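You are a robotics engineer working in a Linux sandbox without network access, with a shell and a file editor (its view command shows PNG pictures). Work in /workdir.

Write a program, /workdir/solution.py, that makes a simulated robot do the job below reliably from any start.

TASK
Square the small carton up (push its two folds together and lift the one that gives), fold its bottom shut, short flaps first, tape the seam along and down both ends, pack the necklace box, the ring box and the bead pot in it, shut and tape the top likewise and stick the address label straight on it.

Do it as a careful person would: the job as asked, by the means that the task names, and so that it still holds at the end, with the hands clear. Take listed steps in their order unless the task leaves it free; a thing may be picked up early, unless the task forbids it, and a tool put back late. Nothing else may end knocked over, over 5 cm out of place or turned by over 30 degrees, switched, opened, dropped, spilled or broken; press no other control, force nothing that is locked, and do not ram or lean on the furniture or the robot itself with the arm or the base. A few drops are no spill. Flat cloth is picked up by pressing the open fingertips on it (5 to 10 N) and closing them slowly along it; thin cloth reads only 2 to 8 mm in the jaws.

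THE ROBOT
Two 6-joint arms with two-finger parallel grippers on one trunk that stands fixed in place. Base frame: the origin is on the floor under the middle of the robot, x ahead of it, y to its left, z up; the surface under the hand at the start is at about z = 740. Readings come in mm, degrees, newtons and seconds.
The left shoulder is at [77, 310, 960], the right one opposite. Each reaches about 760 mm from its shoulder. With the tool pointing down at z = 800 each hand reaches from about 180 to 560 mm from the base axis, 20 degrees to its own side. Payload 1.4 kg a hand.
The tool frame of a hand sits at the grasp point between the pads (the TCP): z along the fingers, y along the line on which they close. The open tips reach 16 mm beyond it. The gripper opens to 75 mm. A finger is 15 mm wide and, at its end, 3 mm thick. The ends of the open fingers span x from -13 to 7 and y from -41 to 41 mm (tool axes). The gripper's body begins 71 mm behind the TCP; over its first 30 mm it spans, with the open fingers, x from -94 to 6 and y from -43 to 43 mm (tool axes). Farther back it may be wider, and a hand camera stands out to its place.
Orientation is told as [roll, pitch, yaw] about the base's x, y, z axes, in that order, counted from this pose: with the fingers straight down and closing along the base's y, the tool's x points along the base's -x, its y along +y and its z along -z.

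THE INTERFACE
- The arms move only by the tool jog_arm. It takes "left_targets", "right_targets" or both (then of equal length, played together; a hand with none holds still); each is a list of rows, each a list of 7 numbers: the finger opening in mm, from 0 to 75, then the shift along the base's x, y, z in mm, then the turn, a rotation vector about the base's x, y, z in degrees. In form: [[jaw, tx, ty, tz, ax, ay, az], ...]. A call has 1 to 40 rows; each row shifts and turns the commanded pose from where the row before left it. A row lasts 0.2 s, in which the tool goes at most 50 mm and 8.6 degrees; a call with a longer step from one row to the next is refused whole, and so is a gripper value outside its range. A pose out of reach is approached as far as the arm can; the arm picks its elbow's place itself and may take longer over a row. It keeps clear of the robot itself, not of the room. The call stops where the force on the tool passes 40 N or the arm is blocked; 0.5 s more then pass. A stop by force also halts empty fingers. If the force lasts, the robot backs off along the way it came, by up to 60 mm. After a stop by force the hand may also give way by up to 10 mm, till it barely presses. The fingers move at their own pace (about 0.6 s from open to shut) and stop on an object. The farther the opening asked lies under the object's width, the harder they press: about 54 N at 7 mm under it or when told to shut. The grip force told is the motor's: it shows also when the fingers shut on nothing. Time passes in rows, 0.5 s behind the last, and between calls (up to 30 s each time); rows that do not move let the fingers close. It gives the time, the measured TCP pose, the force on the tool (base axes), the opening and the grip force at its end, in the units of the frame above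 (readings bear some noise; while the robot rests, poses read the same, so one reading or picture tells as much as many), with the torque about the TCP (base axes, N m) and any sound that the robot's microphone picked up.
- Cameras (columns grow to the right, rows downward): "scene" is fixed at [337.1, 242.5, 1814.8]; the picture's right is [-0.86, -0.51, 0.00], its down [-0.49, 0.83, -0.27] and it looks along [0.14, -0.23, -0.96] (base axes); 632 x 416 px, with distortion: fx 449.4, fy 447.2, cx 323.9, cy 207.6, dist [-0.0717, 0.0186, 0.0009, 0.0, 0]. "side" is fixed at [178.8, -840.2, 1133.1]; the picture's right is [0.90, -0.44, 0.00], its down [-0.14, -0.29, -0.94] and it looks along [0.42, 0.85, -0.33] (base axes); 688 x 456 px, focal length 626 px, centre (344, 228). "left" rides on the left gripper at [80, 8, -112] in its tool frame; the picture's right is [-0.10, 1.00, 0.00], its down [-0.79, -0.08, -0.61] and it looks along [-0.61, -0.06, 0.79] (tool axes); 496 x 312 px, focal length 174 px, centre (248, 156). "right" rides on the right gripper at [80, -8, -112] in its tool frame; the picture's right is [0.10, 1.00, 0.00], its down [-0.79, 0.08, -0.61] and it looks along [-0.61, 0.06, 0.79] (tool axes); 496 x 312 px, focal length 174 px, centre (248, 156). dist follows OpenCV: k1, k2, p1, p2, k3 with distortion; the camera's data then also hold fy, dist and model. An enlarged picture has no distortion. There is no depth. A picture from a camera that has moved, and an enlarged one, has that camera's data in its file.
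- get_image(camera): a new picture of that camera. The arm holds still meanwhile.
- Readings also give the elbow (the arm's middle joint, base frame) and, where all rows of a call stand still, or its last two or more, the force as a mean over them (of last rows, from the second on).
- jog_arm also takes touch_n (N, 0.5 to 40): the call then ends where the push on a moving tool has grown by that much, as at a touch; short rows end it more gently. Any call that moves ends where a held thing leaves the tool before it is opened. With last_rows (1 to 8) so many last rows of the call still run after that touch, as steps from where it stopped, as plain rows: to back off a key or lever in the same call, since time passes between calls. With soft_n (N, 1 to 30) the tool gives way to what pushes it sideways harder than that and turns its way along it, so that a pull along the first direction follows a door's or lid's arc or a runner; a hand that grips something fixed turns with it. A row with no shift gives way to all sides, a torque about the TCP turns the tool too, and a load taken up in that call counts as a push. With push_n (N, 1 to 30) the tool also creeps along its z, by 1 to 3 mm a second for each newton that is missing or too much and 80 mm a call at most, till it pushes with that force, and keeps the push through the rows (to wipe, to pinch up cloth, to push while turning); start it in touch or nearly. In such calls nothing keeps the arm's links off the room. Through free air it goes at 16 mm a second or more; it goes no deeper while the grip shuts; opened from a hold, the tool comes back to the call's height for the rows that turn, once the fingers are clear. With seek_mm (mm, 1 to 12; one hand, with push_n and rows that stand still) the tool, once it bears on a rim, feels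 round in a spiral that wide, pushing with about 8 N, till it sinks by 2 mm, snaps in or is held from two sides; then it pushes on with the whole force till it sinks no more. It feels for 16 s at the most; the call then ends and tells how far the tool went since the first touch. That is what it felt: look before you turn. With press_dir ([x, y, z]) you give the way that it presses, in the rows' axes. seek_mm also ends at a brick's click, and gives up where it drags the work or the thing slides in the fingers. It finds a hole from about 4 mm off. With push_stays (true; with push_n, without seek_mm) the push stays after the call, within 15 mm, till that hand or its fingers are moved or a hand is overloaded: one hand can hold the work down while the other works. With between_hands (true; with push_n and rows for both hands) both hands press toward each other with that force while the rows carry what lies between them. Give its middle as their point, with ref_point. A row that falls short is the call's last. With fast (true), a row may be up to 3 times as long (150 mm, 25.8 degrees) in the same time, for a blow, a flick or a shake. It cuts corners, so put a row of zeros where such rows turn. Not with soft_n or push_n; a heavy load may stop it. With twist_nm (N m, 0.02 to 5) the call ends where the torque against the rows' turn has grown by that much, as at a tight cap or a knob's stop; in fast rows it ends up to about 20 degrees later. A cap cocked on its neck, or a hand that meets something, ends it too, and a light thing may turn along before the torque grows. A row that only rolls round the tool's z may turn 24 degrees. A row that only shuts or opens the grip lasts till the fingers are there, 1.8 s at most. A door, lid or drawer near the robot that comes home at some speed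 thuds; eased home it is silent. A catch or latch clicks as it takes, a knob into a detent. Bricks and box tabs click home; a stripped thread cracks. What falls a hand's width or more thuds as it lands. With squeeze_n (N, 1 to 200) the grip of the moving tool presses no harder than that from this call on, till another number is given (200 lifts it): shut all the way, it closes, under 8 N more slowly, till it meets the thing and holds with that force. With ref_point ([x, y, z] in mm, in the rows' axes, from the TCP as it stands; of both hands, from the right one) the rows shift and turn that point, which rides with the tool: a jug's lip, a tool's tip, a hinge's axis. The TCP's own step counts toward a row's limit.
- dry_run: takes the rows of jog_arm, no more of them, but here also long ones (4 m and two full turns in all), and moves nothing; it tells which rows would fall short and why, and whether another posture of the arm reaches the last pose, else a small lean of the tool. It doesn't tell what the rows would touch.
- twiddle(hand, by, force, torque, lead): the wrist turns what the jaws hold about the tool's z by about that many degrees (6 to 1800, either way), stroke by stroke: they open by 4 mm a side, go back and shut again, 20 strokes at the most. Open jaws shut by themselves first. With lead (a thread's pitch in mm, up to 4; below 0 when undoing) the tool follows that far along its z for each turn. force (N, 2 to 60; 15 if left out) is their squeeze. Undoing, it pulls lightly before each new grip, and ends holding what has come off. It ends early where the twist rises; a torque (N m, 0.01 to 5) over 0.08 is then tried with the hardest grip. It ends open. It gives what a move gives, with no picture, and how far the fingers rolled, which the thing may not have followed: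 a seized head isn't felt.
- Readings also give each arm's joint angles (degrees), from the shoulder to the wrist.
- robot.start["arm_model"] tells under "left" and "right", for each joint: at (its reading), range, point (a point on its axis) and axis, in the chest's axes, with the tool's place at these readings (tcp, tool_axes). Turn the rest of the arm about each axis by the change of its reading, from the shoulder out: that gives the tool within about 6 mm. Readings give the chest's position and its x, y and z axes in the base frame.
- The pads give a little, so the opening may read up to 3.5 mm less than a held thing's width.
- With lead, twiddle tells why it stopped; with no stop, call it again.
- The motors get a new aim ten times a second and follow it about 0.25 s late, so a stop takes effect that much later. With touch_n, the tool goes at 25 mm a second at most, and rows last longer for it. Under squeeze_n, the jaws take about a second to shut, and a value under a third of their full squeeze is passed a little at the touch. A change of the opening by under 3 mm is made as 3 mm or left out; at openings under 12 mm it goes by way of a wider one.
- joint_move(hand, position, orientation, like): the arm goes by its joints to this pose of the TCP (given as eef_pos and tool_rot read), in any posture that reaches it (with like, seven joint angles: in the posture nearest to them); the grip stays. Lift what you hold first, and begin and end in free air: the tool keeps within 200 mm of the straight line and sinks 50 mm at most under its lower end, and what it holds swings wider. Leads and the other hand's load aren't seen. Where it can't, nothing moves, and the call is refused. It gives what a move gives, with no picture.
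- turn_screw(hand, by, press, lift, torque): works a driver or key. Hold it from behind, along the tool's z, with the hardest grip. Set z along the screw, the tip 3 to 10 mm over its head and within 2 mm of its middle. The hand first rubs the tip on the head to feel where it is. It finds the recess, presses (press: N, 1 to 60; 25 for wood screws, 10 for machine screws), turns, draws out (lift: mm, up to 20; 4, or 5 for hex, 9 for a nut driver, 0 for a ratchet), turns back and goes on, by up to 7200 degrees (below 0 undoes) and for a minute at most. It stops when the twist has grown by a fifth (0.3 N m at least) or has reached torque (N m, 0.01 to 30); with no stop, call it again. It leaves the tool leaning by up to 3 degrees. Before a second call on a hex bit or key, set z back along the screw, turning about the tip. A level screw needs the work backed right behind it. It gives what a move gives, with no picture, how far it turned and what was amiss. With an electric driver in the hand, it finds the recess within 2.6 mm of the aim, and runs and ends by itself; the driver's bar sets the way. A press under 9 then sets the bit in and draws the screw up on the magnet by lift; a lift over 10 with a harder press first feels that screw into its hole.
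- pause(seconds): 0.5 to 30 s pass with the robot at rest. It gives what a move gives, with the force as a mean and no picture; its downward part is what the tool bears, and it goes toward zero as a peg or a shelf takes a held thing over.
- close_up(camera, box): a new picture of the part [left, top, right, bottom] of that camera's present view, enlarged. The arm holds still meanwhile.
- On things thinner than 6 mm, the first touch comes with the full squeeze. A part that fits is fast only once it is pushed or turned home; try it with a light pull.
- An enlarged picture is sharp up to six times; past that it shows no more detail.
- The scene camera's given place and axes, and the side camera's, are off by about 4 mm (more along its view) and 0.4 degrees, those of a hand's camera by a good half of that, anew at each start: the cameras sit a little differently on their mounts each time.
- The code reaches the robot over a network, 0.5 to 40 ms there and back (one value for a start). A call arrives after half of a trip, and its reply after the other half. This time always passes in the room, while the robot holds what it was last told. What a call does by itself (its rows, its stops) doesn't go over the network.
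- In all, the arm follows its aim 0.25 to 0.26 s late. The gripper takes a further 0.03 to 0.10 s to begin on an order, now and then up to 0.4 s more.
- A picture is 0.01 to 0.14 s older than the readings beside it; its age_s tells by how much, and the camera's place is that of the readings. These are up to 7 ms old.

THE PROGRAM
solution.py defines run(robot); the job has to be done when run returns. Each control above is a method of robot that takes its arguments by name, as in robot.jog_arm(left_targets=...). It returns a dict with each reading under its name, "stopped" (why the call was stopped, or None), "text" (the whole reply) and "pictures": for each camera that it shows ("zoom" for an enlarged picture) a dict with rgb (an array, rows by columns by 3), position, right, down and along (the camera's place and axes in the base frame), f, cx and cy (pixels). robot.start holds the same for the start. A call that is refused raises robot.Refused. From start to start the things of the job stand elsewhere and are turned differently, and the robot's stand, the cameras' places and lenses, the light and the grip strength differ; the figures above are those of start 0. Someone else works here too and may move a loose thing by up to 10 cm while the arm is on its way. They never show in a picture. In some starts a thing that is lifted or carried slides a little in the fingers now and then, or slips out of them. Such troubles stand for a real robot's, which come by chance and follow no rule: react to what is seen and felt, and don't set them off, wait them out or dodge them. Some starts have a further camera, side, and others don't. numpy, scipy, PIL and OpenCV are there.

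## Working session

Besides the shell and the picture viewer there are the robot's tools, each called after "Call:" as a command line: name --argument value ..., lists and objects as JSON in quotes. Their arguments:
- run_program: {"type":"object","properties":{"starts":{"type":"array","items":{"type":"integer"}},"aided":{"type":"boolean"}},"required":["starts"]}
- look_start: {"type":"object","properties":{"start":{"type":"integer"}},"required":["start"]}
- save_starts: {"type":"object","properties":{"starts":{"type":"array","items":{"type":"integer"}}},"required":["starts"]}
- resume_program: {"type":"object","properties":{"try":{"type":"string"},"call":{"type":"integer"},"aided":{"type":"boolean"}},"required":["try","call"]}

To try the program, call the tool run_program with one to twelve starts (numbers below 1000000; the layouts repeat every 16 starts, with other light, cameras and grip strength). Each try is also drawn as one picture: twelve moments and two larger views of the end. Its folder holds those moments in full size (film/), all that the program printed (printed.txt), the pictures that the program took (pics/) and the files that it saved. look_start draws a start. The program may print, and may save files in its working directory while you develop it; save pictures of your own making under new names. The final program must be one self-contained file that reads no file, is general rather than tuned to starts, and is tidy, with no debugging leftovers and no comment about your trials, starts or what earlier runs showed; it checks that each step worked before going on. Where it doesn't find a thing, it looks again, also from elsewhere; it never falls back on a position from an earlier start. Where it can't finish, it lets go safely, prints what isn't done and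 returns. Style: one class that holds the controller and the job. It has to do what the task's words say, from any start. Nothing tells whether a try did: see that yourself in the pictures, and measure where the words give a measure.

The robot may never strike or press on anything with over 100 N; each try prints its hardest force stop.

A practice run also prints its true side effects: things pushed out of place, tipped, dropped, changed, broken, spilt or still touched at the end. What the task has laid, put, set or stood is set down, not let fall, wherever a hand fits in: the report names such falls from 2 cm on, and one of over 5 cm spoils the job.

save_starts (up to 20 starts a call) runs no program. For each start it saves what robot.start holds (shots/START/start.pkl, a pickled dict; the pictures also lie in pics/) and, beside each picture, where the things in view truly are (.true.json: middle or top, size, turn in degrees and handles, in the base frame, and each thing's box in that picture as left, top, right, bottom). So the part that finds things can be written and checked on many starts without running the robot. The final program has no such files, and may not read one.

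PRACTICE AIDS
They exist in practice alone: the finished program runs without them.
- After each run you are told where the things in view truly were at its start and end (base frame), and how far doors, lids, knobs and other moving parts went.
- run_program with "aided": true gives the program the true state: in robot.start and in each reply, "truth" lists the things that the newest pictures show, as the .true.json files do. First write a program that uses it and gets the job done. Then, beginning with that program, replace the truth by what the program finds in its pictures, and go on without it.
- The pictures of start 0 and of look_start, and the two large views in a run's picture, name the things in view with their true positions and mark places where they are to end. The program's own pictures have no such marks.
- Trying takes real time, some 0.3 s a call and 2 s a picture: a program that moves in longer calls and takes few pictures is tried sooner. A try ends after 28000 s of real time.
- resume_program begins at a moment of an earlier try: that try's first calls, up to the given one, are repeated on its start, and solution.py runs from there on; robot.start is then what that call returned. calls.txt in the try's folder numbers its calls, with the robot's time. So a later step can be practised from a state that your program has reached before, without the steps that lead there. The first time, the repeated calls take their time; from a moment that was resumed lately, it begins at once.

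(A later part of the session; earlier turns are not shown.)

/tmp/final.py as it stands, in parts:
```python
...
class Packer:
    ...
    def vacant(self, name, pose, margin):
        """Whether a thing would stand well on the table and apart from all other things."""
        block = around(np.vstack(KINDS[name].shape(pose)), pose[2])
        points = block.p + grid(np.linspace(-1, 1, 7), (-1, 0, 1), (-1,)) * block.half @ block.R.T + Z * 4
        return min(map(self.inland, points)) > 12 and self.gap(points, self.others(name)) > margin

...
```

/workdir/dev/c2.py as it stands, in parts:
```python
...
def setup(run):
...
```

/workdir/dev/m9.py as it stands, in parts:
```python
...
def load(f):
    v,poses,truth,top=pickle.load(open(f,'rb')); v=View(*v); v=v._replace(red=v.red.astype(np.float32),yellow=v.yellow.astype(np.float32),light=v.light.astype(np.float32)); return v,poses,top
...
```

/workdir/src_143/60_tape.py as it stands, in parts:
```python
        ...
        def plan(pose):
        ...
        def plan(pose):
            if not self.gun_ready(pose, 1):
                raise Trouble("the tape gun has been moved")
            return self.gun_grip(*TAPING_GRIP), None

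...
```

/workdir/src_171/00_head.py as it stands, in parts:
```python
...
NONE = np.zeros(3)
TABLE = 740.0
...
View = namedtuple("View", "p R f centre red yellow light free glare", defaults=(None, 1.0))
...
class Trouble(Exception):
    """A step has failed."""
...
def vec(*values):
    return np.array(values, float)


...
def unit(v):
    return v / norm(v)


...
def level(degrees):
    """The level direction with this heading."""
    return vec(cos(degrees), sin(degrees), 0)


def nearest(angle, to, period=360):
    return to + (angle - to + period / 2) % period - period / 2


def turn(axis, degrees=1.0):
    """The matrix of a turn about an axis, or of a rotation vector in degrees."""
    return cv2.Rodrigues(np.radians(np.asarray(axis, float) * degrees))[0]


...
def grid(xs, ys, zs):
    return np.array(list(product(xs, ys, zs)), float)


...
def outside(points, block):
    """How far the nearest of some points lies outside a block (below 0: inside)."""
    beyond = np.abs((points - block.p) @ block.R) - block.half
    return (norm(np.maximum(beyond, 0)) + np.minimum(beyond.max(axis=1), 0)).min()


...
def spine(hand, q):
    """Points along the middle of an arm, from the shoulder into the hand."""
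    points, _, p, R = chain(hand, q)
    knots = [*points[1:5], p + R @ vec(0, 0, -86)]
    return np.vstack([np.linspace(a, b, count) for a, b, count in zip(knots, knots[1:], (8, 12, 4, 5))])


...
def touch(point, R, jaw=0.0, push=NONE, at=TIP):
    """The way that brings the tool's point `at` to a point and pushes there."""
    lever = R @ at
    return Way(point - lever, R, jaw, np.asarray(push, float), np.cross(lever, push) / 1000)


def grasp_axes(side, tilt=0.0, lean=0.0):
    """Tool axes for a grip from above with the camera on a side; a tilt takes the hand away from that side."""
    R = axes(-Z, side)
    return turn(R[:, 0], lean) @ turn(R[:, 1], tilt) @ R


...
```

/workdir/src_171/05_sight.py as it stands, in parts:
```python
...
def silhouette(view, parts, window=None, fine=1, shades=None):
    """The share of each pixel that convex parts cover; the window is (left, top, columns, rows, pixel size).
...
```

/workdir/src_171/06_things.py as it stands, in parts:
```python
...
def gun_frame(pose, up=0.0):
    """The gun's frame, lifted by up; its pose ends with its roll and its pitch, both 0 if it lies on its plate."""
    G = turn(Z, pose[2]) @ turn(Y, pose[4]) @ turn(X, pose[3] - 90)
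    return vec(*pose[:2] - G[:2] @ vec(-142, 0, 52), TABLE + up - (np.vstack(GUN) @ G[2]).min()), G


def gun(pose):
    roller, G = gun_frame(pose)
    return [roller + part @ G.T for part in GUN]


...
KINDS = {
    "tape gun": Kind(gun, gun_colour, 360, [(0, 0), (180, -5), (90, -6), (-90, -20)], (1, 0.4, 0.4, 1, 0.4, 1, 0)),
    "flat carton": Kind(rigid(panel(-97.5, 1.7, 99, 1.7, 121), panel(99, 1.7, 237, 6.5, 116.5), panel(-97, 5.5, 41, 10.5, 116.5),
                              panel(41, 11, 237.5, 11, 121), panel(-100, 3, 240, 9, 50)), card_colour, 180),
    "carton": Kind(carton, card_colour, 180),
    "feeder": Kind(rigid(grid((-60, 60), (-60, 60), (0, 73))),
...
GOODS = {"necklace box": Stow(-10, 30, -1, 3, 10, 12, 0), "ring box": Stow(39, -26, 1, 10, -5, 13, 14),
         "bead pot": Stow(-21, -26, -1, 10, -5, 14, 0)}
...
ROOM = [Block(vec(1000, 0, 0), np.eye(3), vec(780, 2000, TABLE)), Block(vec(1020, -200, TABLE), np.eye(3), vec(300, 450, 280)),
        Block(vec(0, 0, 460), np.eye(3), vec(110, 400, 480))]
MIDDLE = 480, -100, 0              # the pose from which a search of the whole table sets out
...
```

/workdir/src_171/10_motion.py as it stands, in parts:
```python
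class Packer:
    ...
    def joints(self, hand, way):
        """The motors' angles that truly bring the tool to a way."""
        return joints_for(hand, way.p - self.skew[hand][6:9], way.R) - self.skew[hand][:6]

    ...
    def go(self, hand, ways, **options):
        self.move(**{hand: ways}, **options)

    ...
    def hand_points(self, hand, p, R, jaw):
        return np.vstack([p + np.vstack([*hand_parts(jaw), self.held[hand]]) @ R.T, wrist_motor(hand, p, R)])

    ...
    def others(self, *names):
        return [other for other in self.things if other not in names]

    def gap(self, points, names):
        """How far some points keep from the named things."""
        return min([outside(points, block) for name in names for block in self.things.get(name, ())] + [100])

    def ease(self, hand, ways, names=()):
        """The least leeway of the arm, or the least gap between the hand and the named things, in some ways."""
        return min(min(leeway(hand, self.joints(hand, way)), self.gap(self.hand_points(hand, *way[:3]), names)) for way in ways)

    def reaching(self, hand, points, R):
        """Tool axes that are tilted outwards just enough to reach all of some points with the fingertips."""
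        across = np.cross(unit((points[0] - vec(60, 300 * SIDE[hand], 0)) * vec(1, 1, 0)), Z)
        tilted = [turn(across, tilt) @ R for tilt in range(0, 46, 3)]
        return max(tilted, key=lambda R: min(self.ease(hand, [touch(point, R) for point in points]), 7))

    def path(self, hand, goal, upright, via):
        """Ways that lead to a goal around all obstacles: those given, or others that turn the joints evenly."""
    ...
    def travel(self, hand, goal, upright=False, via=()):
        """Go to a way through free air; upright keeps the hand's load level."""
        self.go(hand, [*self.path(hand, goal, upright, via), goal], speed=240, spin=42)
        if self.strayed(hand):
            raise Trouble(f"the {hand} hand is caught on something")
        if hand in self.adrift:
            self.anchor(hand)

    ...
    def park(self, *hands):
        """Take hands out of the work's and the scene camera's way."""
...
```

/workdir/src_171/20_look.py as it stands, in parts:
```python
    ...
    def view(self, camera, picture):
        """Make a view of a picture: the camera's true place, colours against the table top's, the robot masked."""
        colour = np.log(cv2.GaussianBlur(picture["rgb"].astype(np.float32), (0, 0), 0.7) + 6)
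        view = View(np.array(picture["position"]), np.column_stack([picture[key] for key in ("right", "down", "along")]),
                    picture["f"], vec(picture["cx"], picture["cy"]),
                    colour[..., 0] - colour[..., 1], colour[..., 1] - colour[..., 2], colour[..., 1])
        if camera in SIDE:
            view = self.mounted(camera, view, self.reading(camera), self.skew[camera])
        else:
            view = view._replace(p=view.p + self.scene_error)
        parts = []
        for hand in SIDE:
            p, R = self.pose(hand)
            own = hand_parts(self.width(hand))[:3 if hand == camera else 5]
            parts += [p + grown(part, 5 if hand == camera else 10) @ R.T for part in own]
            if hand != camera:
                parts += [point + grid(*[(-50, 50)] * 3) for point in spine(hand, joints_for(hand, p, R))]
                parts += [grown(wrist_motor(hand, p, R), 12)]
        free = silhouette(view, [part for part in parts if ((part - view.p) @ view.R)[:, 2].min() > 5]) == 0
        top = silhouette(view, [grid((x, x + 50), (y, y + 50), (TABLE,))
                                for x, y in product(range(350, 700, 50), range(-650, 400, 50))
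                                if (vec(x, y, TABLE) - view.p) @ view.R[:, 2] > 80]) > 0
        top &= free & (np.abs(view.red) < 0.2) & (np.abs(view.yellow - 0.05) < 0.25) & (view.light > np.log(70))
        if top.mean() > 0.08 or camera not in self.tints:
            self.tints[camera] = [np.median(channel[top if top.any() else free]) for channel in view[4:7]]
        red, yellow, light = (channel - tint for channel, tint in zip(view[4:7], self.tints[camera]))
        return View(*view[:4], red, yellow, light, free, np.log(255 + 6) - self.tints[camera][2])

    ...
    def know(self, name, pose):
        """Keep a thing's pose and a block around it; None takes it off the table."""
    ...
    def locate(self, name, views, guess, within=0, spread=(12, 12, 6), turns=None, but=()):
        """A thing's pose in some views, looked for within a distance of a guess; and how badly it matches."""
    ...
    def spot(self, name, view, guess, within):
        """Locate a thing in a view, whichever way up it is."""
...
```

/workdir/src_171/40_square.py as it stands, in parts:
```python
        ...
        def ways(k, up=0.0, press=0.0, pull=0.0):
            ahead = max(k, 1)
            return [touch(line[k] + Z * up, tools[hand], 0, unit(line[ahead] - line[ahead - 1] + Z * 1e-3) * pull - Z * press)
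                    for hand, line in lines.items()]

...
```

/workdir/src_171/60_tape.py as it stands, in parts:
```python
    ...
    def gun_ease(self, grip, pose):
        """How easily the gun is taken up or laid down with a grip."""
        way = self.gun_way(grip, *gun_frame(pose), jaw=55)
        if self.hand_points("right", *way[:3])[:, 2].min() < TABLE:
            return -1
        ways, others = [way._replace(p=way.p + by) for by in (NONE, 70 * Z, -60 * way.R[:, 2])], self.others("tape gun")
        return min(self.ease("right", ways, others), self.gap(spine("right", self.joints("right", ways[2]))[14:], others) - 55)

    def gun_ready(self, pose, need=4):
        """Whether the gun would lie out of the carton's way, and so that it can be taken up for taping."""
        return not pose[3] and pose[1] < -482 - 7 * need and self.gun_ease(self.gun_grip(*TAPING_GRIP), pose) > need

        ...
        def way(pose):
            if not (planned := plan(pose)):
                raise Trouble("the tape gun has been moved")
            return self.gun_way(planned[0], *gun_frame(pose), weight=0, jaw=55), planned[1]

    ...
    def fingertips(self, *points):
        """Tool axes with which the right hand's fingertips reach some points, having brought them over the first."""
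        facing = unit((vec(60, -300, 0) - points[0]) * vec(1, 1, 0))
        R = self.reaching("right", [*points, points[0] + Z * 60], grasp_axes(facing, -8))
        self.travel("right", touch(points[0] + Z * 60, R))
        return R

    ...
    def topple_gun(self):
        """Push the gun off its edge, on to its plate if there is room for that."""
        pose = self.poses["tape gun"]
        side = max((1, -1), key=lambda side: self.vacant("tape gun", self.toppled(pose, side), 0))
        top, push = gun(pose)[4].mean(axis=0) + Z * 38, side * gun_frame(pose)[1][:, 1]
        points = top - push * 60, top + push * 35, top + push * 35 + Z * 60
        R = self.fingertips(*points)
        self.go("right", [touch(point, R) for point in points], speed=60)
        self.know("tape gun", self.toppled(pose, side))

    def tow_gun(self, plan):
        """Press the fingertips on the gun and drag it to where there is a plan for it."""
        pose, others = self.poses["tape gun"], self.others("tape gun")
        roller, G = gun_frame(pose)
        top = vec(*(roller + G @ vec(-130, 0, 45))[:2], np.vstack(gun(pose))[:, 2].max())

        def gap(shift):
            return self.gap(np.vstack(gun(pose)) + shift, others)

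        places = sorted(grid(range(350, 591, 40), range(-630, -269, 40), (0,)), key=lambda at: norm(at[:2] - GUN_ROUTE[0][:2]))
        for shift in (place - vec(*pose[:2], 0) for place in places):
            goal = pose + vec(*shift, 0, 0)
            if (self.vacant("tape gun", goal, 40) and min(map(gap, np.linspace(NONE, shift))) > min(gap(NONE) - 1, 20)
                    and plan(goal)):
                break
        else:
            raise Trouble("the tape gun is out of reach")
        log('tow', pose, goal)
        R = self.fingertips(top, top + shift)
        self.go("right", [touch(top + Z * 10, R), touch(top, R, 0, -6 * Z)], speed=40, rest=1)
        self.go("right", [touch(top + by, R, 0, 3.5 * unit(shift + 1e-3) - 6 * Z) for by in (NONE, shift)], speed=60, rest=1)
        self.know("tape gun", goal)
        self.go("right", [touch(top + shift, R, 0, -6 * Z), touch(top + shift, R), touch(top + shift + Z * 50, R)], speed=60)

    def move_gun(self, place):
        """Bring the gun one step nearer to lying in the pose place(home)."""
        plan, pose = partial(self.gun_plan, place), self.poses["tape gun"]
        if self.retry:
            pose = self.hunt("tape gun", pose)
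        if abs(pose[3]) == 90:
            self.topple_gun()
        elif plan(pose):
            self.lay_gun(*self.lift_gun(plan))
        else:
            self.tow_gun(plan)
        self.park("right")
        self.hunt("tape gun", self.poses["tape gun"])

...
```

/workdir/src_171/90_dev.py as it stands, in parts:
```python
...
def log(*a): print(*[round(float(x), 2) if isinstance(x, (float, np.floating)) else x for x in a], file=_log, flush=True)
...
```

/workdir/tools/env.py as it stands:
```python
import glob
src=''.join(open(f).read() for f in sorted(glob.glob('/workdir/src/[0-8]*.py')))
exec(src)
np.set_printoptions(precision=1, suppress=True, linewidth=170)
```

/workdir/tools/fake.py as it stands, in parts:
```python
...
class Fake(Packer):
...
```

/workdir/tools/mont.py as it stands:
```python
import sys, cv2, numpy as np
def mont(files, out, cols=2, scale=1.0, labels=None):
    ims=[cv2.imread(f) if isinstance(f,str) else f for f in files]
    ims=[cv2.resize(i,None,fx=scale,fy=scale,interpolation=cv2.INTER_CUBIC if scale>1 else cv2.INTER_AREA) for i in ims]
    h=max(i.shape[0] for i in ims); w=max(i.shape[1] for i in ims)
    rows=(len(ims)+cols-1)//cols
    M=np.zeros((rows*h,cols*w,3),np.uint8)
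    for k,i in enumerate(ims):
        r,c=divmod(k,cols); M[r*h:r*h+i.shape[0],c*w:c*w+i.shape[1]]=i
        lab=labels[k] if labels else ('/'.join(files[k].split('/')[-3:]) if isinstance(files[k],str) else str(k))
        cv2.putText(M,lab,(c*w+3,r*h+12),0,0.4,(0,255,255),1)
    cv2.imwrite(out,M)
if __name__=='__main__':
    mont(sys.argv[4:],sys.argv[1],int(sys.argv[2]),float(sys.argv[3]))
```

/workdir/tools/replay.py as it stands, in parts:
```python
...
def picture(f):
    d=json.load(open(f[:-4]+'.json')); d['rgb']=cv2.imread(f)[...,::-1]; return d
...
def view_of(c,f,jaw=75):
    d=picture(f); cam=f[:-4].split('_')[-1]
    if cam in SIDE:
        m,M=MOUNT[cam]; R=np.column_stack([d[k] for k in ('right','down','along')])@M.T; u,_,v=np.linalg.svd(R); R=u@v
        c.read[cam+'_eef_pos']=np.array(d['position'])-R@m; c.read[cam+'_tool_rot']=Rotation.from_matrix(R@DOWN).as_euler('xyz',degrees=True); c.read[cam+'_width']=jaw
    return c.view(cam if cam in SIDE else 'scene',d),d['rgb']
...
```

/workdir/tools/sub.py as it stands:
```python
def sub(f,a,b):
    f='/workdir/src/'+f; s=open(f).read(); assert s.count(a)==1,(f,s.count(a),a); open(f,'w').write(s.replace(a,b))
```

View /tmp/m.png

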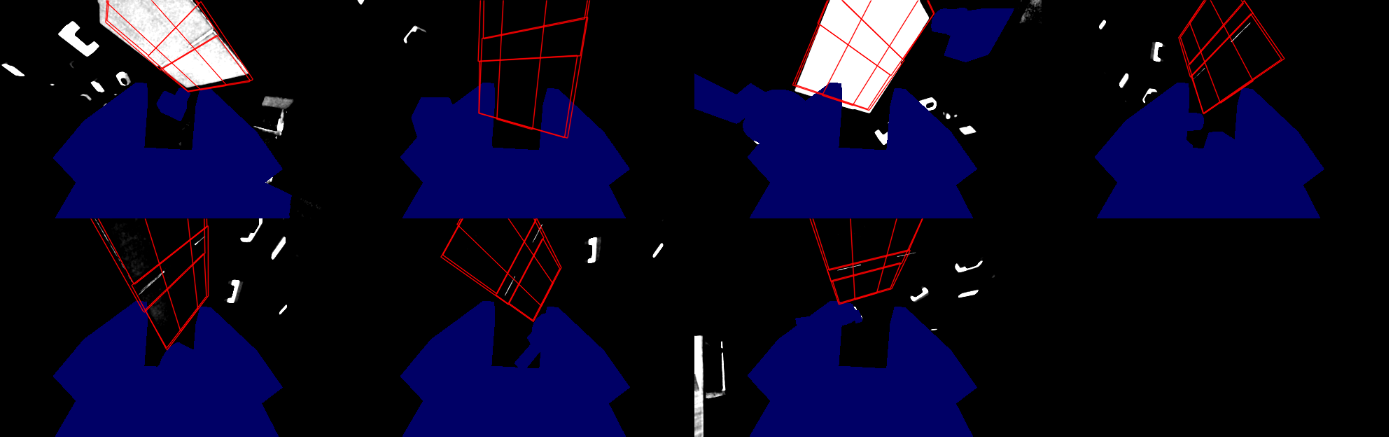

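```bash
cd /workdir && cat > dev/c4.py <<'EOF'
exec(open('/workdir/tools/replay.py').read())
rows=[]
for d in sorted(glob.glob('/workdir/runs/1[3-7][0-9]_start*')):
    run=os.path.basename(d)
    if not os.path.exists(d+'/pics/000_scene.png') or not glob.glob(d+'/pics/02*_left.png'): continue
    for cam in ('zoom','left','right'):
        fs=[f for f in sorted(glob.glob(d+f'/pics/0[0-5]*_{cam}.png')) if '000_' not in f][:7 if cam!='zoom' else 2]
        vals=[]
        for f in fs:
            p=picture(f); col=np.log(cv2.GaussianBlur(p['rgb'].astype(np.float32),(0,0),0.7)+6)
            v=View(np.array(p['position']),np.column_stack([p[k] for k in ('right','down','along')]),p['f'],vec(p['cx'],p['cy']),col[...,0]-col[...,1],col[...,1]-col[...,2],col[...,1])
            top=silhouette(v,[grid((x,x+50),(y,y+50),(TABLE,)) for x,y in product(range(350,700,50),range(-650,400,50)) if (vec(x,y,TABLE)-v.p)@v.R[:,2]>80])>0
            top&=v.light>np.log(90)
            if top.mean()<0.05: continue
            r=v.red[top]; low=np.percentile(r,15); t=top&(v.red<low+0.1); card=top&(v.red>low+0.2)&(v.red<low+0.5)
            if card.sum()>500: vals.append([np.median(v.red[t]),np.median(v.yellow[t]),np.median(v.light[t]),np.median(v.red[card]),np.median(v.yellow[card])])
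        if vals: vals=np.array(vals); rows.append((run,cam,*np.median(vals,0),*np.ptp(vals[:,:3],axis=0)))
for cam in ('zoom','left','right'):
    a=np.array([r[2:] for r in rows if r[1]==cam]); print(cam,len(a)); 
    for q in (0,5,50,95,100): print('  ',q,np.percentile(a,q,axis=0).round(2).tolist())
print([(r[0],r[1],round(float(r[2]),2),round(float(r[5]),2),round(float(r[6]),2)) for r in rows if r[5]<0.22 and r[6]<0.33])
EOF
time python3 dev/c4.py
```

```text
zoom 74
   0 [-0.10000000149011612, 0.029999999329447746, 4.880000114440918, 0.17000000178813934, 0.30000001192092896, 0.0, 0.0, 0.0]
   5 [-0.05000000074505806, 0.05000000074505806, 4.949999809265137, 0.2199999988079071, 0.3199999928474426, 0.0, 0.0, 0.0]
   50 [0.009999999776482582, 0.09000000357627869, 5.050000190734863, 0.2800000011920929, 0.36000001430511475, 0.0, 0.0, 0.019999999552965164]
   95 [0.05000000074505806, 0.12999999523162842, 5.269999980926514, 0.3199999928474426, 0.4000000059604645, 0.0, 0.0, 0.05999999865889549]
   100 [0.07999999821186066, 0.15000000596046448, 5.340000152587891, 0.3499999940395355, 0.41999998688697815, 0.009999999776482582, 0.009999999776482582, 0.10000000149011612]
left 74
   0 [-0.09000000357627869, 0.019999999552965164, 4.829999923706055, 0.18000000715255737, 0.28999999165534973, 0.0, 0.0, 0.07999999821186066]
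   5 [-0.05000000074505806, 0.05000000074505806, 4.920000076293945, 0.20999999344348907, 0.3100000023841858, 0.009999999776482582, 0.009999999776482582, 0.11999999731779099]
   50 [0.0, 0.09000000357627869, 5.070000171661377, 0.25999999046325684, 0.3700000047683716, 0.009999999776482582, 0.009999999776482582, 0.20999999344348907]
   95 [0.05000000074505806, 0.14000000059604645, 5.199999809265137, 0.3100000023841858, 0.4099999964237213, 0.019999999552965164, 0.029999999329447746, 0.33000001311302185]
   100 [0.09000000357627869, 0.14000000059604645, 5.269999980926514, 0.3499999940395355, 0.4099999964237213, 0.019999999552965164, 0.029999999329447746, 0.49000000953674316]
right 74
   0 [-0.05999999865889549, 0.029999999329447746, 4.949999809265137, 0.18000000715255737, 0.28999999165534973, 0.0, 0.0, 0.05000000074505806]
   5 [-0.05000000074505806, 0.03999999910593033, 5.010000228881836, 0.20000000298023224, 0.30000001192092896, 0.0, 0.0, 0.07999999821186066]
   50 [0.0, 0.09000000357627869, 5.110000133514404, 0.25999999046325684, 0.36000001430511475, 0.009999999776482582, 0.009999999776482582, 0.1899999976158142]
   95 [0.03999999910593033, 0.14000000059604645, 5.300000190734863, 0.30000001192092896, 0.4099999964237213, 0.019999999552965164, 0.029999999329447746, 0.28999999165534973]
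   100 [0.07999999821186066, 0.1599999964237213, 5.53000020980835, 0.3400000035762787, 0.4300000071525574, 0.029999999329447746, 0.029999999329447746, 0.38999998569488525]
[('137_start82', 'zoom', -0.05, 0.2, 0.32), ('153_start102', 'zoom', -0.1, 0.17, 0.3), ('153_start102', 'right', -0.05, 0.22, 0.32), ('166_start126', 'right', -0.05, 0.2, 0.31), ('171_start128', 'left', -0.09, 0.18, 0.29), ('171_start137', 'left', -0.05, 0.2, 0.31), ('171_start137', 'right', -0.05, 0.2, 0.29), ('172_start137', 'left', -0.05, 0.2, 0.31), ('172_start137', 'right', -0.05, 0.2, 0.29)]
real	0m16.553s
user	0m13.928s
sys	0m0.496s
```

```bash
cd /workdir && python3 - <<'EOF'
exec(open('/workdir/tools/sub.py').read())
sub('20_look.py','''        top &= free & (np.abs(view.red) < 0.2) & (np.abs(view.yellow - 0.05) < 0.25) & (view.light > np.log(70))
''','''        top &= free & (np.abs(view.red) < 0.2) & (np.abs(view.yellow - 0.05) < 0.25) & (view.light > np.log(70))
        top &= view.red + view.yellow < 0.35            # the card is warmer than that under any colour cast
''')
EOF
python3 dev/c2.py 172_start137 171_start137 | grep -v "^  "
cat > solution.py <<'EOF'
def run(robot):
    print(robot.start['text'])
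    robot.close_up(camera='scene', box=[300,100,560,280])
    for c in ('left','right','side'):
        try: robot.get_image(camera=c)
        except Exception as e: print(e)
EOF
```

```text
172_start137 [ 426.6 -259.2  -60.9]
right (array([-0.5, -0.2, -0. ,  2.7, -0.3,  0.7,  4.4,  4.2, -0.4,  0.2, -3. , -1.6]), 6)
171_start137 [ 426.4 -259.2  -60.9]
right (array([-0.3, -0.3,  0.2,  2.8, -0.3,  0.8,  4.9,  2.8,  0.2, -0.4, -3.2, -0.8]), 6)
```

Call:
resume_program --try "171_start130" --call 90

```text
start 130: the program ran to its end; ended at 161 s after 4 calls; force stops 1, the hardest at 40 N; side effects: order carton right is still touched; order carton left is still touched; picture: runs/173_start130/film.png
truly, at the start (base frame, mm): small carton middle [438.0, -122.0, 742.0], turned -90.0 degrees; necklace box middle [497.0, 101.0, 753.0], turned 110.0 degrees; small carton inside top [394.0, -122.0, 813.0], turned -90.0 degrees; ring box middle [560.0, 265.0, 758.0], turned 19.0 degrees; bead pot middle [370.0, 194.0, 767.0], turned -110.0 degrees; address label middle [660.0, 131.0, 815.0], turned -120.0 degrees; small carton front bottom flap middle [352.0, -122.0, 742.0], turned to 0.0 degrees (shut 90.0, open 0.0); small carton left bottom flap middle [356.0, -91.0, 748.0], turned to 0.0 degrees (shut 90.0, open 0.0); small carton back bottom flap middle [351.0, -261.0, 751.0], turned to 0.0 degrees (shut 90.0, open 0.0); small carton left wall middle [439.0, -92.0, 748.0], turned to 2.0 degrees (shut 90.0, open 0.0); small carton back wall middle [437.0, -262.0, 751.0], turned to 178.0 degrees (shut 90.0, open 0.0); small carton front top flap middle [525.0, -123.0, 742.0], turned to 0.0 degrees (shut 90.0, open 0.0); small carton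 left top flap middle [521.0, -93.0, 748.0], turned to 0.0 degrees (shut 90.0, open 0.0); small carton back top flap middle [524.0, -263.0, 751.0], turned to 0.0 degrees (shut 90.0, open 0.0); red tape gun middle [549.0, -513.0, 769.0], turned 5.0 degrees
truly, at the end (base frame, mm): small carton middle [436.0, -102.0, 743.0], turned -81.0 degrees; necklace box middle [503.0, 136.0, 753.0], turned 155.0 degrees; ring box middle [560.0, 265.0, 758.0], turned 19.0 degrees; bead pot middle [370.0, 194.0, 767.0], turned -110.0 degrees; address label middle [660.0, 131.0, 815.0], turned -120.0 degrees; small carton left wall middle [422.0, -10.0, 815.0], turned to 83.0 degrees (shut 90.0, open 0.0); small carton right wall middle [453.0, -211.0, 813.0], turned to 83.0 degrees (shut 90.0, open 0.0); small carton back wall middle [439.0, -119.0, 885.0], turned to 97.0 degrees (shut 90.0, open 0.0); small carton right bottom flap middle [372.0, -224.0, 813.0], turned to -0.0 degrees (shut 90.0, open 0.0); small carton left top flap middle [503.0, 3.0, 815.0], turned to 0.0 degrees (shut 90.0, open 0.0); small carton back bottom flap middle [354.0, -133.0, 885.0], turned to 0.0 degrees (shut 90.0, open 0.0); small carton left bottom flap middle [340.0, -23.0, 815.0], turned to 0.0 degrees (shut 90.0, open 0.0); small carton right top flap middle [535.0, -198.0, 813.0], turned to -0.0 degrees (shut 90.0, open 0.0); small carton back top flap middle [524.0, -106.0, 885.0], turned to 0.0 degrees (shut 90.0, open 0.0); small carton front top flap middle [522.0, -88.0, 743.0], turned to 0.1 degrees (shut 90.0, open 0.0); small carton front bottom flap middle [351.0, -115.0, 743.0], turned to 0.0 degrees (shut 90.0, open 0.0)
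truly, parts that move: small carton front bottom flap turns from 90 (shut) to 0 (open) degrees: 0 at the start, 0 to 0 on the way, 0 at the end; small carton left bottom flap turns from 90 (shut) to 0 (open) degrees: 0 at the start, 0 to 0 on the way, 0 at the end; small carton back bottom flap turns from 90 (shut) to 0 (open) degrees: 0 at the start, 0 to 0 on the way, 0 at the end; small carton left wall turns from 90 (shut) to 0 (open) degrees: 2 at the start, 2 to 83 on the way, 83 at the end; small carton back wall turns from 90 (shut) to 0 (open) degrees: 178 at the start, 97 to 178 on the way, 97 at the end; small carton front top flap turns from 90 (shut) to 0 (open) degrees: 0 at the start, 0 to 0.1 on the way, 0.1 at the end; small carton left top flap turns from 90 (shut) to 0 (open) degrees: 0 at the start, 0 to 0 on the way, 0 at the end; small carton back top flap turns from 90 (shut) to 0 (open) degrees: 0 at the start, 0 to 0 on the way, 0 at the end
time_s: 161.3
left_eef_pos: [420.3, 10.7, 757.6]
left_tool_rot: [-45.1, 3.9, 0.2]
left_ft_force: [-0.6, 1.9, 0.5]
left_moment: [-0.01, 0.0, 0.04]
left_width: 0.0
left_grip_force: 40.5
left_joint angles: [22.6, 55.0, 0.0, 91.0, 15.9, 47.8, 31.5]
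left_elbow: [278.1, 209.0, 1112.0]
right_eef_pos: [431.8, -204.0, 896.2]
right_tool_rot: [18.4, -29.9, 36.4]
right_ft_force: [0.0, -0.7, 0.1]
right_moment: [-0.01, 0.01, -0.06]
right_width: 74.9
right_grip_force: 0.5
right_joint angles: [4.6, 20.5, 0.0, 102.1, 41.5, 58.9, -32.3]
right_elbow: [171.9, -290.8, 1207.1]
left joints allow a turn about the tool's z of: [150.0, -80.0]
right joints allow a turn about the tool's z of: [160.0, -80.0]
chest position: [0.1, 0.1, 959.9]
chest axes: [[1.0, 0.0, 0.0], [0.0, 1.0, 0.0], [0.0, 0.0, 1.0]]
stops so far: 1, the hardest at 40 N
stopped in row 17 (right hand): the force on the tool passed its limit at 40 N (the readings are from after the stop); the commanded pose is now the measured one
```

```bash
cd /workdir/runs/173_start130/pics && ls *.png | tail -8; python3 /workdir/tools/mont.py /tmp/m.png 2 1.2 $(ls *.png | tail -4)
```

```text
113_zoom.png
114_left.png
115_right.png
116_side.png
```

View /tmp/m.png

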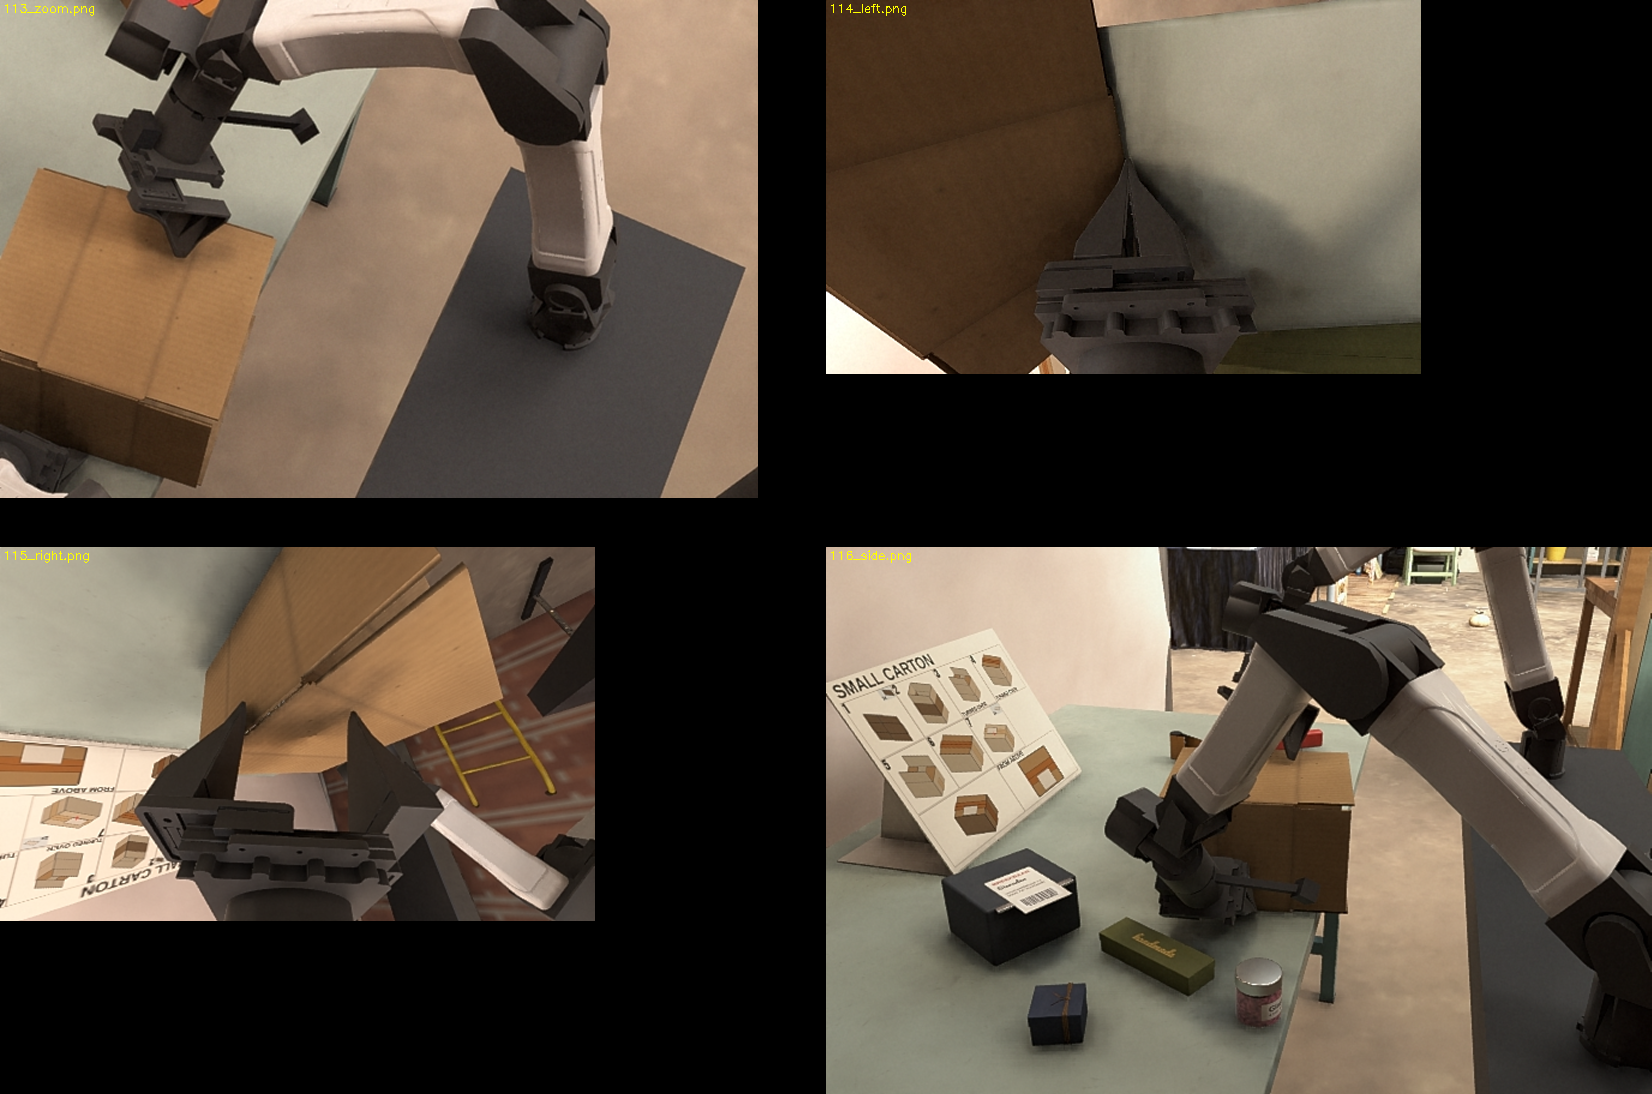

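```bash
cd /workdir && cat > dev/t1.py <<'EOF'
__name__='x'; exec(open('/workdir/dev/c2.py').read())
np.set_printoptions(precision=1,suppress=True,linewidth=200)
c,N=setup('171_start137')
v,rgb=view_of(c,'/workdir/runs/171_start137/pics/333_zoom.png')
c.know('flat carton',None); c.know('tape gun',None)
for g in GOODS: c.know(g,None)
p,m=c.locate('carton',[v],(442,-104,-37,0,0,85,85,38,38,0),170,(12,12,5,0,2),turns=30); print(p,m); c.know('carton',p)
for g in ('tape gun',*GOODS):
    p,m=c.spot(g,v,MIDDLE,1500); print(g,p,m); c.know(g,p)
print(c.poses); pickle.dump((c.poses,c.top),open('/tmp/s137.pkl','wb'))
EOF
python3 dev/t1.py; grep -h "^tow" runs/*/log.txt | tail -12
```

```text
[ 441.  -103.1  -37.     0.    -1.5   85.    85.    38.    38.     0. ] 0.1089733
tape gun [ 657.  -114.3 -130.     0.     0. ] 0.07617305
necklace box [327.  240.   36.3   0. ] 0.0617411
ring box [ 483.3 -119.2   -4.5    0. ] 0.071994126
bead pot [496.7 140.8  -7.5   0. ] 0.0628919
{'feeder': array([612.1,  32.7, -18.8]), 'carton': array([ 441. , -103.1,  -37. ,    0. ,   -1.5,   85. ,   85. ,   38. ,   38. ,    0. ]), 'tape gun': array([ 657. , -114.3, -130. ,    0. ,    0. ]), 'necklace box': array([327. , 240. ,  36.3,   0. ]), 'ring box': array([ 483.3, -119.2,   -4.5,    0. ]), 'bead pot': array([496.7, 140.8,  -7.5,   0. ])}
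tow [ 637.7 -444.4 -162.6  -90.   -20. ] [ 430.  -430.  -162.6  -90.   -20. ]
tow [ 642.3 -454.3 -178.   -90.   -20. ] [ 430. -430. -178.  -90.  -20.]
tow [ 651.2 -453.1 -178.9  -90.   -20. ] [ 430.  -430.  -178.9  -90.   -20. ]
tow [ 661.9 -449.9 -178.2  -90.   -20. ] [ 430.  -430.  -178.2  -90.   -20. ]
tow [ 681.9 -455.3 -184.1  -90.   -20. ] [ 430.  -390.  -184.1  -90.   -20. ]
tow [ 696.  -454.5 -185.1  -90.   -20. ] [ 430.  -390.  -185.1  -90.   -20. ]
tow [ 702.  -347.7  -30.9  180.    -5. ] [ 470.  -430.   -30.9  180.    -5. ]
tow [ 632.1 -136.8  117.7    0.     0. ] [ 430.  -430.   117.7    0.     0. ]
tow [ 751.9 -258.6  103.8    0.     0. ] [ 430.  -430.   103.8    0.     0. ]
tow [ 628.5 -373.  -186.2  180.    -5. ] [ 430.  -430.  -186.2  180.    -5. ]
tow [ 528.4 -624.3   27.9    0.     0. ] [ 510.  -430.    27.9    0.     0. ]
tow [ 593.6 -261.8 -144.2    0.     0. ] [ 430.  -430.  -144.2    0.     0. ]
```

```bash
cd /workdir && cat > dev/t2.py <<'EOF'
exec(open('/workdir/tools/fake.py').read())
np.set_printoptions(precision=1,suppress=True,linewidth=200)
poses,top=pickle.load(open('/tmp/s137.pkl','rb'))
def mk(gun,carton=None):
    c=Fake(9); c.top=top
    for n in list(c.poses): c.know(n,None)
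    for n,p in poses.items(): c.know(n,p)
    c.know('ring box',(411,178,-19,0)); c.know('label',(583,46,-21)); c.know('tape gun',gun); c.gun_home=vec(448,-613,5,0,0); c.surveyed=True
    if carton is not None: c.know('carton',carton)
    c.park('left','right'); return c
def room(c,ways,names): 
    return (c.ease('right',ways,[]), min(c.gap(c.hand_points('right',*w[:3]),names) for w in ways), min(c.gap(spine('right',c.joints('right',w))[14:],names)-55 for w in ways))
if __name__=='__main__':
  for g in ((657,-114,-130,0,0),(632,-137,118,0,0),(594,-262,-144,0,0),(752,-259,104,0,0),(702,-348,-31,180,-5)):
    c=mk(g); roller,G=gun_frame(g); top_=vec(*(roller+G@vec(-130,0,45))[:2],np.vstack(gun(g))[:,2].max())
    end=top_+vec(430-g[0],-430-g[1],0); line=[*np.linspace(top_,end,5),top_+Z*60]
    facing=unit((vec(60,-300,0)-top_)*vec(1,1,0)); print(g)
    for lean in (0,20,-20,35,-35):
        out=[]
        for swing in (0,50,-50,90,-90):
            R=c.reaching('right',line,grasp_axes(turn(Z,swing)@facing,-8,lean)); out.append(tuple(int(v) for v in room(c,[touch(p,R) for p in line],c.others('tape gun'))))
        print('  ',lean,out)
EOF
time python3 dev/t2.py
```

```text
(657, -114, -130, 0, 0)
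   0 [(9, -41, -28), (10, -27, -43), (10, -63, -29), (-7, -22, -49), (12, -57, -26)]
   20 [(11, -50, -72), (9, -39, -63), (8, -65, -53), (-13, -64, -102), (8, -54, -24)]
   -20 [(11, -6, 4), (8, -7, -12), (9, -50, -11), (-7, -17, -52), (10, -55, -25)]
   35 [(8, -57, -101), (7, -43, -80), (-6, -52, -92), (-5, -69, -103), (-6, -28, -59)]
   -35 [(8, 17, 0), (-6, 40, -27), (7, -37, 1), (-7, -17, -52), (22, -68, -45)]
(632, -137, 118, 0, 0)
   0 [(8, -45, -29), (9, -28, -44), (9, -66, -33), (-6, -27, -48), (11, -54, -30)]
   20 [(10, -58, -73), (8, -40, -62), (7, -63, -53), (-6, -67, -101), (7, -51, -28)]
   -20 [(10, -11, 0), (7, -8, -10), (8, -55, -15), (-6, -25, -50), (9, -53, -29)]
   35 [(8, -65, -102), (11, -48, -85), (-6, -57, -89), (-1, -69, -95), (-6, -31, -59)]
   -35 [(8, 11, 4), (-6, 35, -26), (11, -44, -5), (-6, -25, -50), (24, -70, -51)]
(594, -262, -144, 0, 0)
   0 [(11, 25, 24), (12, 35, 24), (12, -18, 21), (4, 3, 20), (8, -2, 26)]
   20 [(9, -8, -9), (19, 0, -21), (10, -38, 4), (5, -24, -4), (10, -4, 25)]
   -20 [(9, 62, 45), (10, 50, 45), (19, -10, 27), (4, 3, 18), (26, -16, 11)]
   35 [(9, -28, -44), (30, -32, -60), (8, -44, -6), (5, -24, -4), (10, -4, 25)]
   -35 [(9, 83, 45), (8, 58, 45), (30, -4, 28), (4, 3, 18), (30, -37, -7)]
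(752, -259, 104, 0, 0)
   0 [(4, 56, 0), (6, 38, -7), (6, 20, 8), (5, 33, -9), (8, 4, 10)]
   20 [(-6, 53, -13), (8, 15, -31), (-6, 29, -5), (7, 33, -26), (-6, 42, 15)]
   -20 [(-6, 100, 34), (-6, 100, 15), (8, 40, 31), (-6, 61, 1), (11, 4, 9)]
   35 [(-6, 8, -27), (8, -1, -53), (-6, 16, -13), (7, 33, -26), (-6, 42, 15)]
   -35 [(-6, 100, 44), (-6, 100, 28), (8, 48, 45), (-6, 61, 1), (11, 4, 9)]
(702, -348, -31, 180, -5)
   0 [(10, 100, 45), (11, 81, 45), (11, 59, 45), (8, 77, 45), (8, 50, 45)]
   20 [(11, 50, 23), (10, 58, 31), (-6, 57, 45), (11, 77, 45), (-6, 76, 45)]
   -20 [(11, 100, 45), (-6, 100, 45), (10, 76, 45), (-6, 95, 45), (11, 49, 45)]
   35 [(7, 14, -12), (7, 27, 11), (-6, 40, 34), (11, 77, 45), (-6, 76, 45)]
   -35 [(7, 100, 45), (-6, 100, 45), (7, 92, 45), (-6, 95, 45), (11, 49, 45)]
real	0m5.618s
user	0m5.710s
sys	0m0.046s
```

```bash
cd /workdir && python3 - <<'EOF'
exec(open('/workdir/tools/sub.py').read())
sub('60_tape.py','''        ways, others = [way._replace(p=way.p + by) for by in (NONE, 70 * Z, -60 * way.R[:, 2])], self.others("tape gun")
        return min(self.ease("right", ways, others), self.gap(spine("right", self.joints("right", ways[2]))[14:], others) - 55)
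''','''        return self.elbow_room([way._replace(p=way.p + by) for by in (NONE, 70 * Z, -60 * way.R[:, 2])])

    def elbow_room(self, ways):
        """How much room some ways leave the right hand and its forearm beside all things but the gun."""
        arm, others = np.vstack([spine("right", self.joints("right", way))[14:] for way in ways]), self.others("tape gun")
        return min(self.ease("right", ways, others), self.gap(arm, others) - 55)
''')
EOF
grep -n "def fingertips" -A8 src/60_tape.py
```

```text
119:    def fingertips(self, *points):
120-        """Tool axes with which the right hand's fingertips reach some points, having brought them over the first."""
121-        facing = unit((vec(60, -300, 0) - points[0]) * vec(1, 1, 0))
122-        R = self.reaching("right", [*points, points[0] + Z * 60], grasp_axes(facing, -8))
123-        self.travel("right", touch(points[0] + Z * 60, R))
124-        return R
125-
126-    @staticmethod
127-    def toppled(pose, side):
```

```bash
cd /workdir && python3 - <<'EOF'
exec(open('/workdir/tools/sub.py').read())
sub('60_tape.py','''        """Tool axes with which the right hand's fingertips reach some points, having brought them over the first."""
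        facing = unit((vec(60, -300, 0) - points[0]) * vec(1, 1, 0))
        R = self.reaching("right", [*points, points[0] + Z * 60], grasp_axes(facing, -8))
        self.travel("right", touch(points[0] + Z * 60, R))
        return R
''','''        """Tool axes with which the right hand's fingertips get from above through some points; None if there is no room."""
        line = [*np.vstack([np.linspace(a, b, 5) for a, b in zip(points, points[1:])]), points[0] + Z * 60]
        facing, found = unit((vec(60, -300, 0) - points[0]) * vec(1, 1, 0)), []
        for lean, swing in product((0, -15, 15, -28, -38), (0, -50, 50)):
            R = self.reaching("right", line, grasp_axes(turn(Z, swing) @ facing, -8, lean))
            found.append((self.elbow_room([touch(point, R) for point in line]), R))
            if found[-1][0] > 6:
                break
        room, R = max(found, key=lambda option: option[0])
        return R if room > -3 else None
''')
sub('60_tape.py','''        points = top - push * 60, top + push * 35, top + push * 35 + Z * 60
        R = self.fingertips(*points)
        self.go("right", [touch(point, R) for point in points], speed=60)
''','''        points = top - push * 60, top + push * 35, top + push * 35 + Z * 60
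        if (R := self.fingertips(*points)) is None:
            return self.make_way()
        self.travel("right", touch(points[0] + Z * 60, R))
        self.go("right", [touch(point, R) for point in points], speed=60)
''')
sub('60_tape.py','''            if (self.vacant("tape gun", goal, 40) and min(map(gap, np.linspace(NONE, shift))) > min(gap(NONE) - 1, 20)
                    and plan(goal)):
                break
        else:
            raise Trouble("the tape gun is out of reach")
        log('tow', pose, goal)
        R = self.fingertips(top, top + shift)
''','''            if (self.vacant("tape gun", goal, 40) and min(map(gap, np.linspace(NONE, shift))) > min(gap(NONE) - 1, 20)
                    and plan(goal) and (R := self.fingertips(top, top + shift)) is not None):
                break
        else:
            return self.make_way()
        log('tow', pose, goal)
        self.travel("right", touch(top + Z * 60, R))
''')
sub('60_tape.py','''    def move_gun(self, place):''','''    def make_way(self):
        raise Trouble("the tape gun is out of reach")

    def move_gun(self, place):''')
EOF
cat > dev/t3.py <<'EOF'
__name__='x'; exec(open('/workdir/dev/t2.py').read())
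import sys
rng=np.random.default_rng(int(sys.argv[1]))
for k in range(int(sys.argv[2])):
    c=mk((448,-613,5,0,0)); seam=level(-37); rel=vec(442,-104,0)+seam*rng.uniform(150,230)
    while 1:
        a=rng.uniform(0,360); rest=KINDS['tape gun'].rests[rng.choice(4,p=(.4,.3,.15,.15))]
        g=vec(*(rel+level(a)*rng.uniform(60,190))[:2],nearest(a+180+rng.normal()*30,0),*rest)
        if c.gap(np.vstack(gun(g)),c.others('tape gun'))>0 and c.vacant('tape gun',g,-50) and outside(np.vstack(gun(g)),ROOM[1])>-60: break
    c.know('tape gun',g); t=time.time(); out=[]
    for name in ('topple_gun','tow_gun','lift_gun','make_way','slide','shove'):
        def wrap(f,name=name):
            def w(*a): out.append(name); return f(*a)
            return w
        setattr(c,name,wrap(getattr(c,name)))
    try:
        for _ in range(8):
            if c.gun_ready(c.poses['tape gun']): break
            c.move_gun(c.ready_place)
    except Trouble as e: out.append(str(e))
    print(g,out,round(time.time()-t),flush=True)
EOF
sed -i 's/^log=lambda.*/log=lambda *a:None/' tools/fake.py; (timeout 550 python3 dev/t3.py 1 20 > /tmp/o1 2>&1 & timeout 550 python3 dev/t3.py 2 20 > /tmp/o2 2>&1; wait); cat /tmp/o1 /tmp/o2
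```

```text
[ 622.9 -334.4  105.     0.     0. ] ['tow_gun', 'lift_gun'] 1
[ 699.3 -277.6  100.8    0.     0. ] ['tow_gun', 'lift_gun'] 1
[ 479.3 -303.6   48.7  -90.   -20. ] ['topple_gun', 'lift_gun'] 1
[ 684.2 -381.7   90.5  180.    -5. ] ['tow_gun', 'lift_gun', 'topple_gun', 'lift_gun'] 3
[ 510.3 -366.6   58.4   90.    -6. ] ['topple_gun', 'lift_gun', 'topple_gun', 'lift_gun'] 6
[ 456.8 -346.9   57.8   90.    -6. ] ['topple_gun', 'lift_gun', 'topple_gun', 'lift_gun'] 3
[ 515.1 -366.    59.1  -90.   -20. ] ['topple_gun', 'tow_gun', 'lift_gun'] 1
[ 606.4 -138.6 -127.5   90.    -6. ] ['topple_gun', 'make_way', 'the tape gun is out of reach'] 1
[ 615.5 -294.1  130.5    0.     0. ] ['tow_gun', 'lift_gun'] 1
[ 632.3 -172.8 -123.5    0.     0. ] ['tow_gun', 'lift_gun'] 1
[ 490.6 -356.7   51.6  180.    -5. ] ['lift_gun', 'topple_gun', 'lift_gun'] 3
[ 619.9 -309.7   95.1  180.    -5. ] ['tow_gun', 'lift_gun', 'topple_gun', 'lift_gun'] 2
[ 519.3 -331.8  105.1  180.    -5. ] ['lift_gun', 'topple_gun', 'lift_gun'] 2
[ 637.4 -132.7 -122.     0.     0. ] ['tow_gun', 'lift_gun'] 1
[ 475.9 -307.7   35.1  -90.   -20. ] ['topple_gun', 'lift_gun'] 1
[ 601.7 -354.1  115.4    0.     0. ] ['tow_gun', 'lift_gun'] 1
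[ 481.1 -292.    26.2  180.    -5. ] ['lift_gun', 'topple_gun', 'lift_gun'] 2
[ 669.3 -269.2 -128.1    0.     0. ] ['tow_gun', 'lift_gun'] 1
[ 504.3 -322.6   -8.6   90.    -6. ] ['topple_gun', 'lift_gun', 'topple_gun', 'lift_gun'] 2
[ 717.2 -213.   108.2  180.    -5. ] ['tow_gun', 'make_way', 'the tape gun is out of reach'] 3
[ 569.5 -273.4   90.7    0.     0. ] ['tow_gun', 'lift_gun'] 1
[ 496.3 -270.3   -1.3    0.     0. ] ['lift_gun'] 0
[ 489.1 -325.1   51.8  -90.   -20. ] ['topple_gun', 'lift_gun'] 1
[ 512.4 -333.3   73.3   90.    -6. ] ['topple_gun', 'lift_gun', 'topple_gun', 'lift_gun'] 4
[ 497.4 -283.9   40.9  -90.   -20. ] ['topple_gun', 'make_way', 'the tape gun is out of reach'] 1
[ 548.5 -392.5  109.2  180.    -5. ] ['lift_gun', 'topple_gun', 'lift_gun'] 4
[ 586.7 -353.1   87.8  180.    -5. ] ['lift_gun', 'topple_gun', 'lift_gun'] 4
[ 488.5 -357.2   68.1    0.     0. ] ['lift_gun'] 0
[ 513.7 -237.5   35.1  -90.   -20. ] ['topple_gun', 'make_way', 'the tape gun is out of reach'] 1
[ 567.8 -349.1   63.6    0.     0. ] ['lift_gun'] 0
[ 522.  -264.4   64.8  -90.   -20. ] ['topple_gun', 'make_way', 'the tape gun is out of reach'] 1
[ 663.4  -99.7 -105.6   90.    -6. ] ['topple_gun', 'make_way', 'the tape gun is out of reach'] 1
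[ 558.3 -305.1   61.7  180.    -5. ] ['lift_gun', 'topple_gun', 'lift_gun'] 4
[ 531.7 -303.8   60.5  -90.   -20. ] ['topple_gun', 'lift_gun'] 1
[ 565.8 -301.9   61.1    0.     0. ] ['lift_gun'] 0
[ 566.  -301.8   62.8    0.     0. ] ['lift_gun'] 0
[ 578.8 -350.7   53.     0.     0. ] ['lift_gun'] 0
[ 562.9 -327.9   96.2    0.     0. ] ['tow_gun', 'lift_gun'] 1
[ 623.4 -275.2  161.   180.    -5. ] ['tow_gun', 'lift_gun', 'topple_gun', 'lift_gun'] 2
[ 640.7 -257.8   86.7    0.     0. ] ['tow_gun', 'lift_gun'] 1
```

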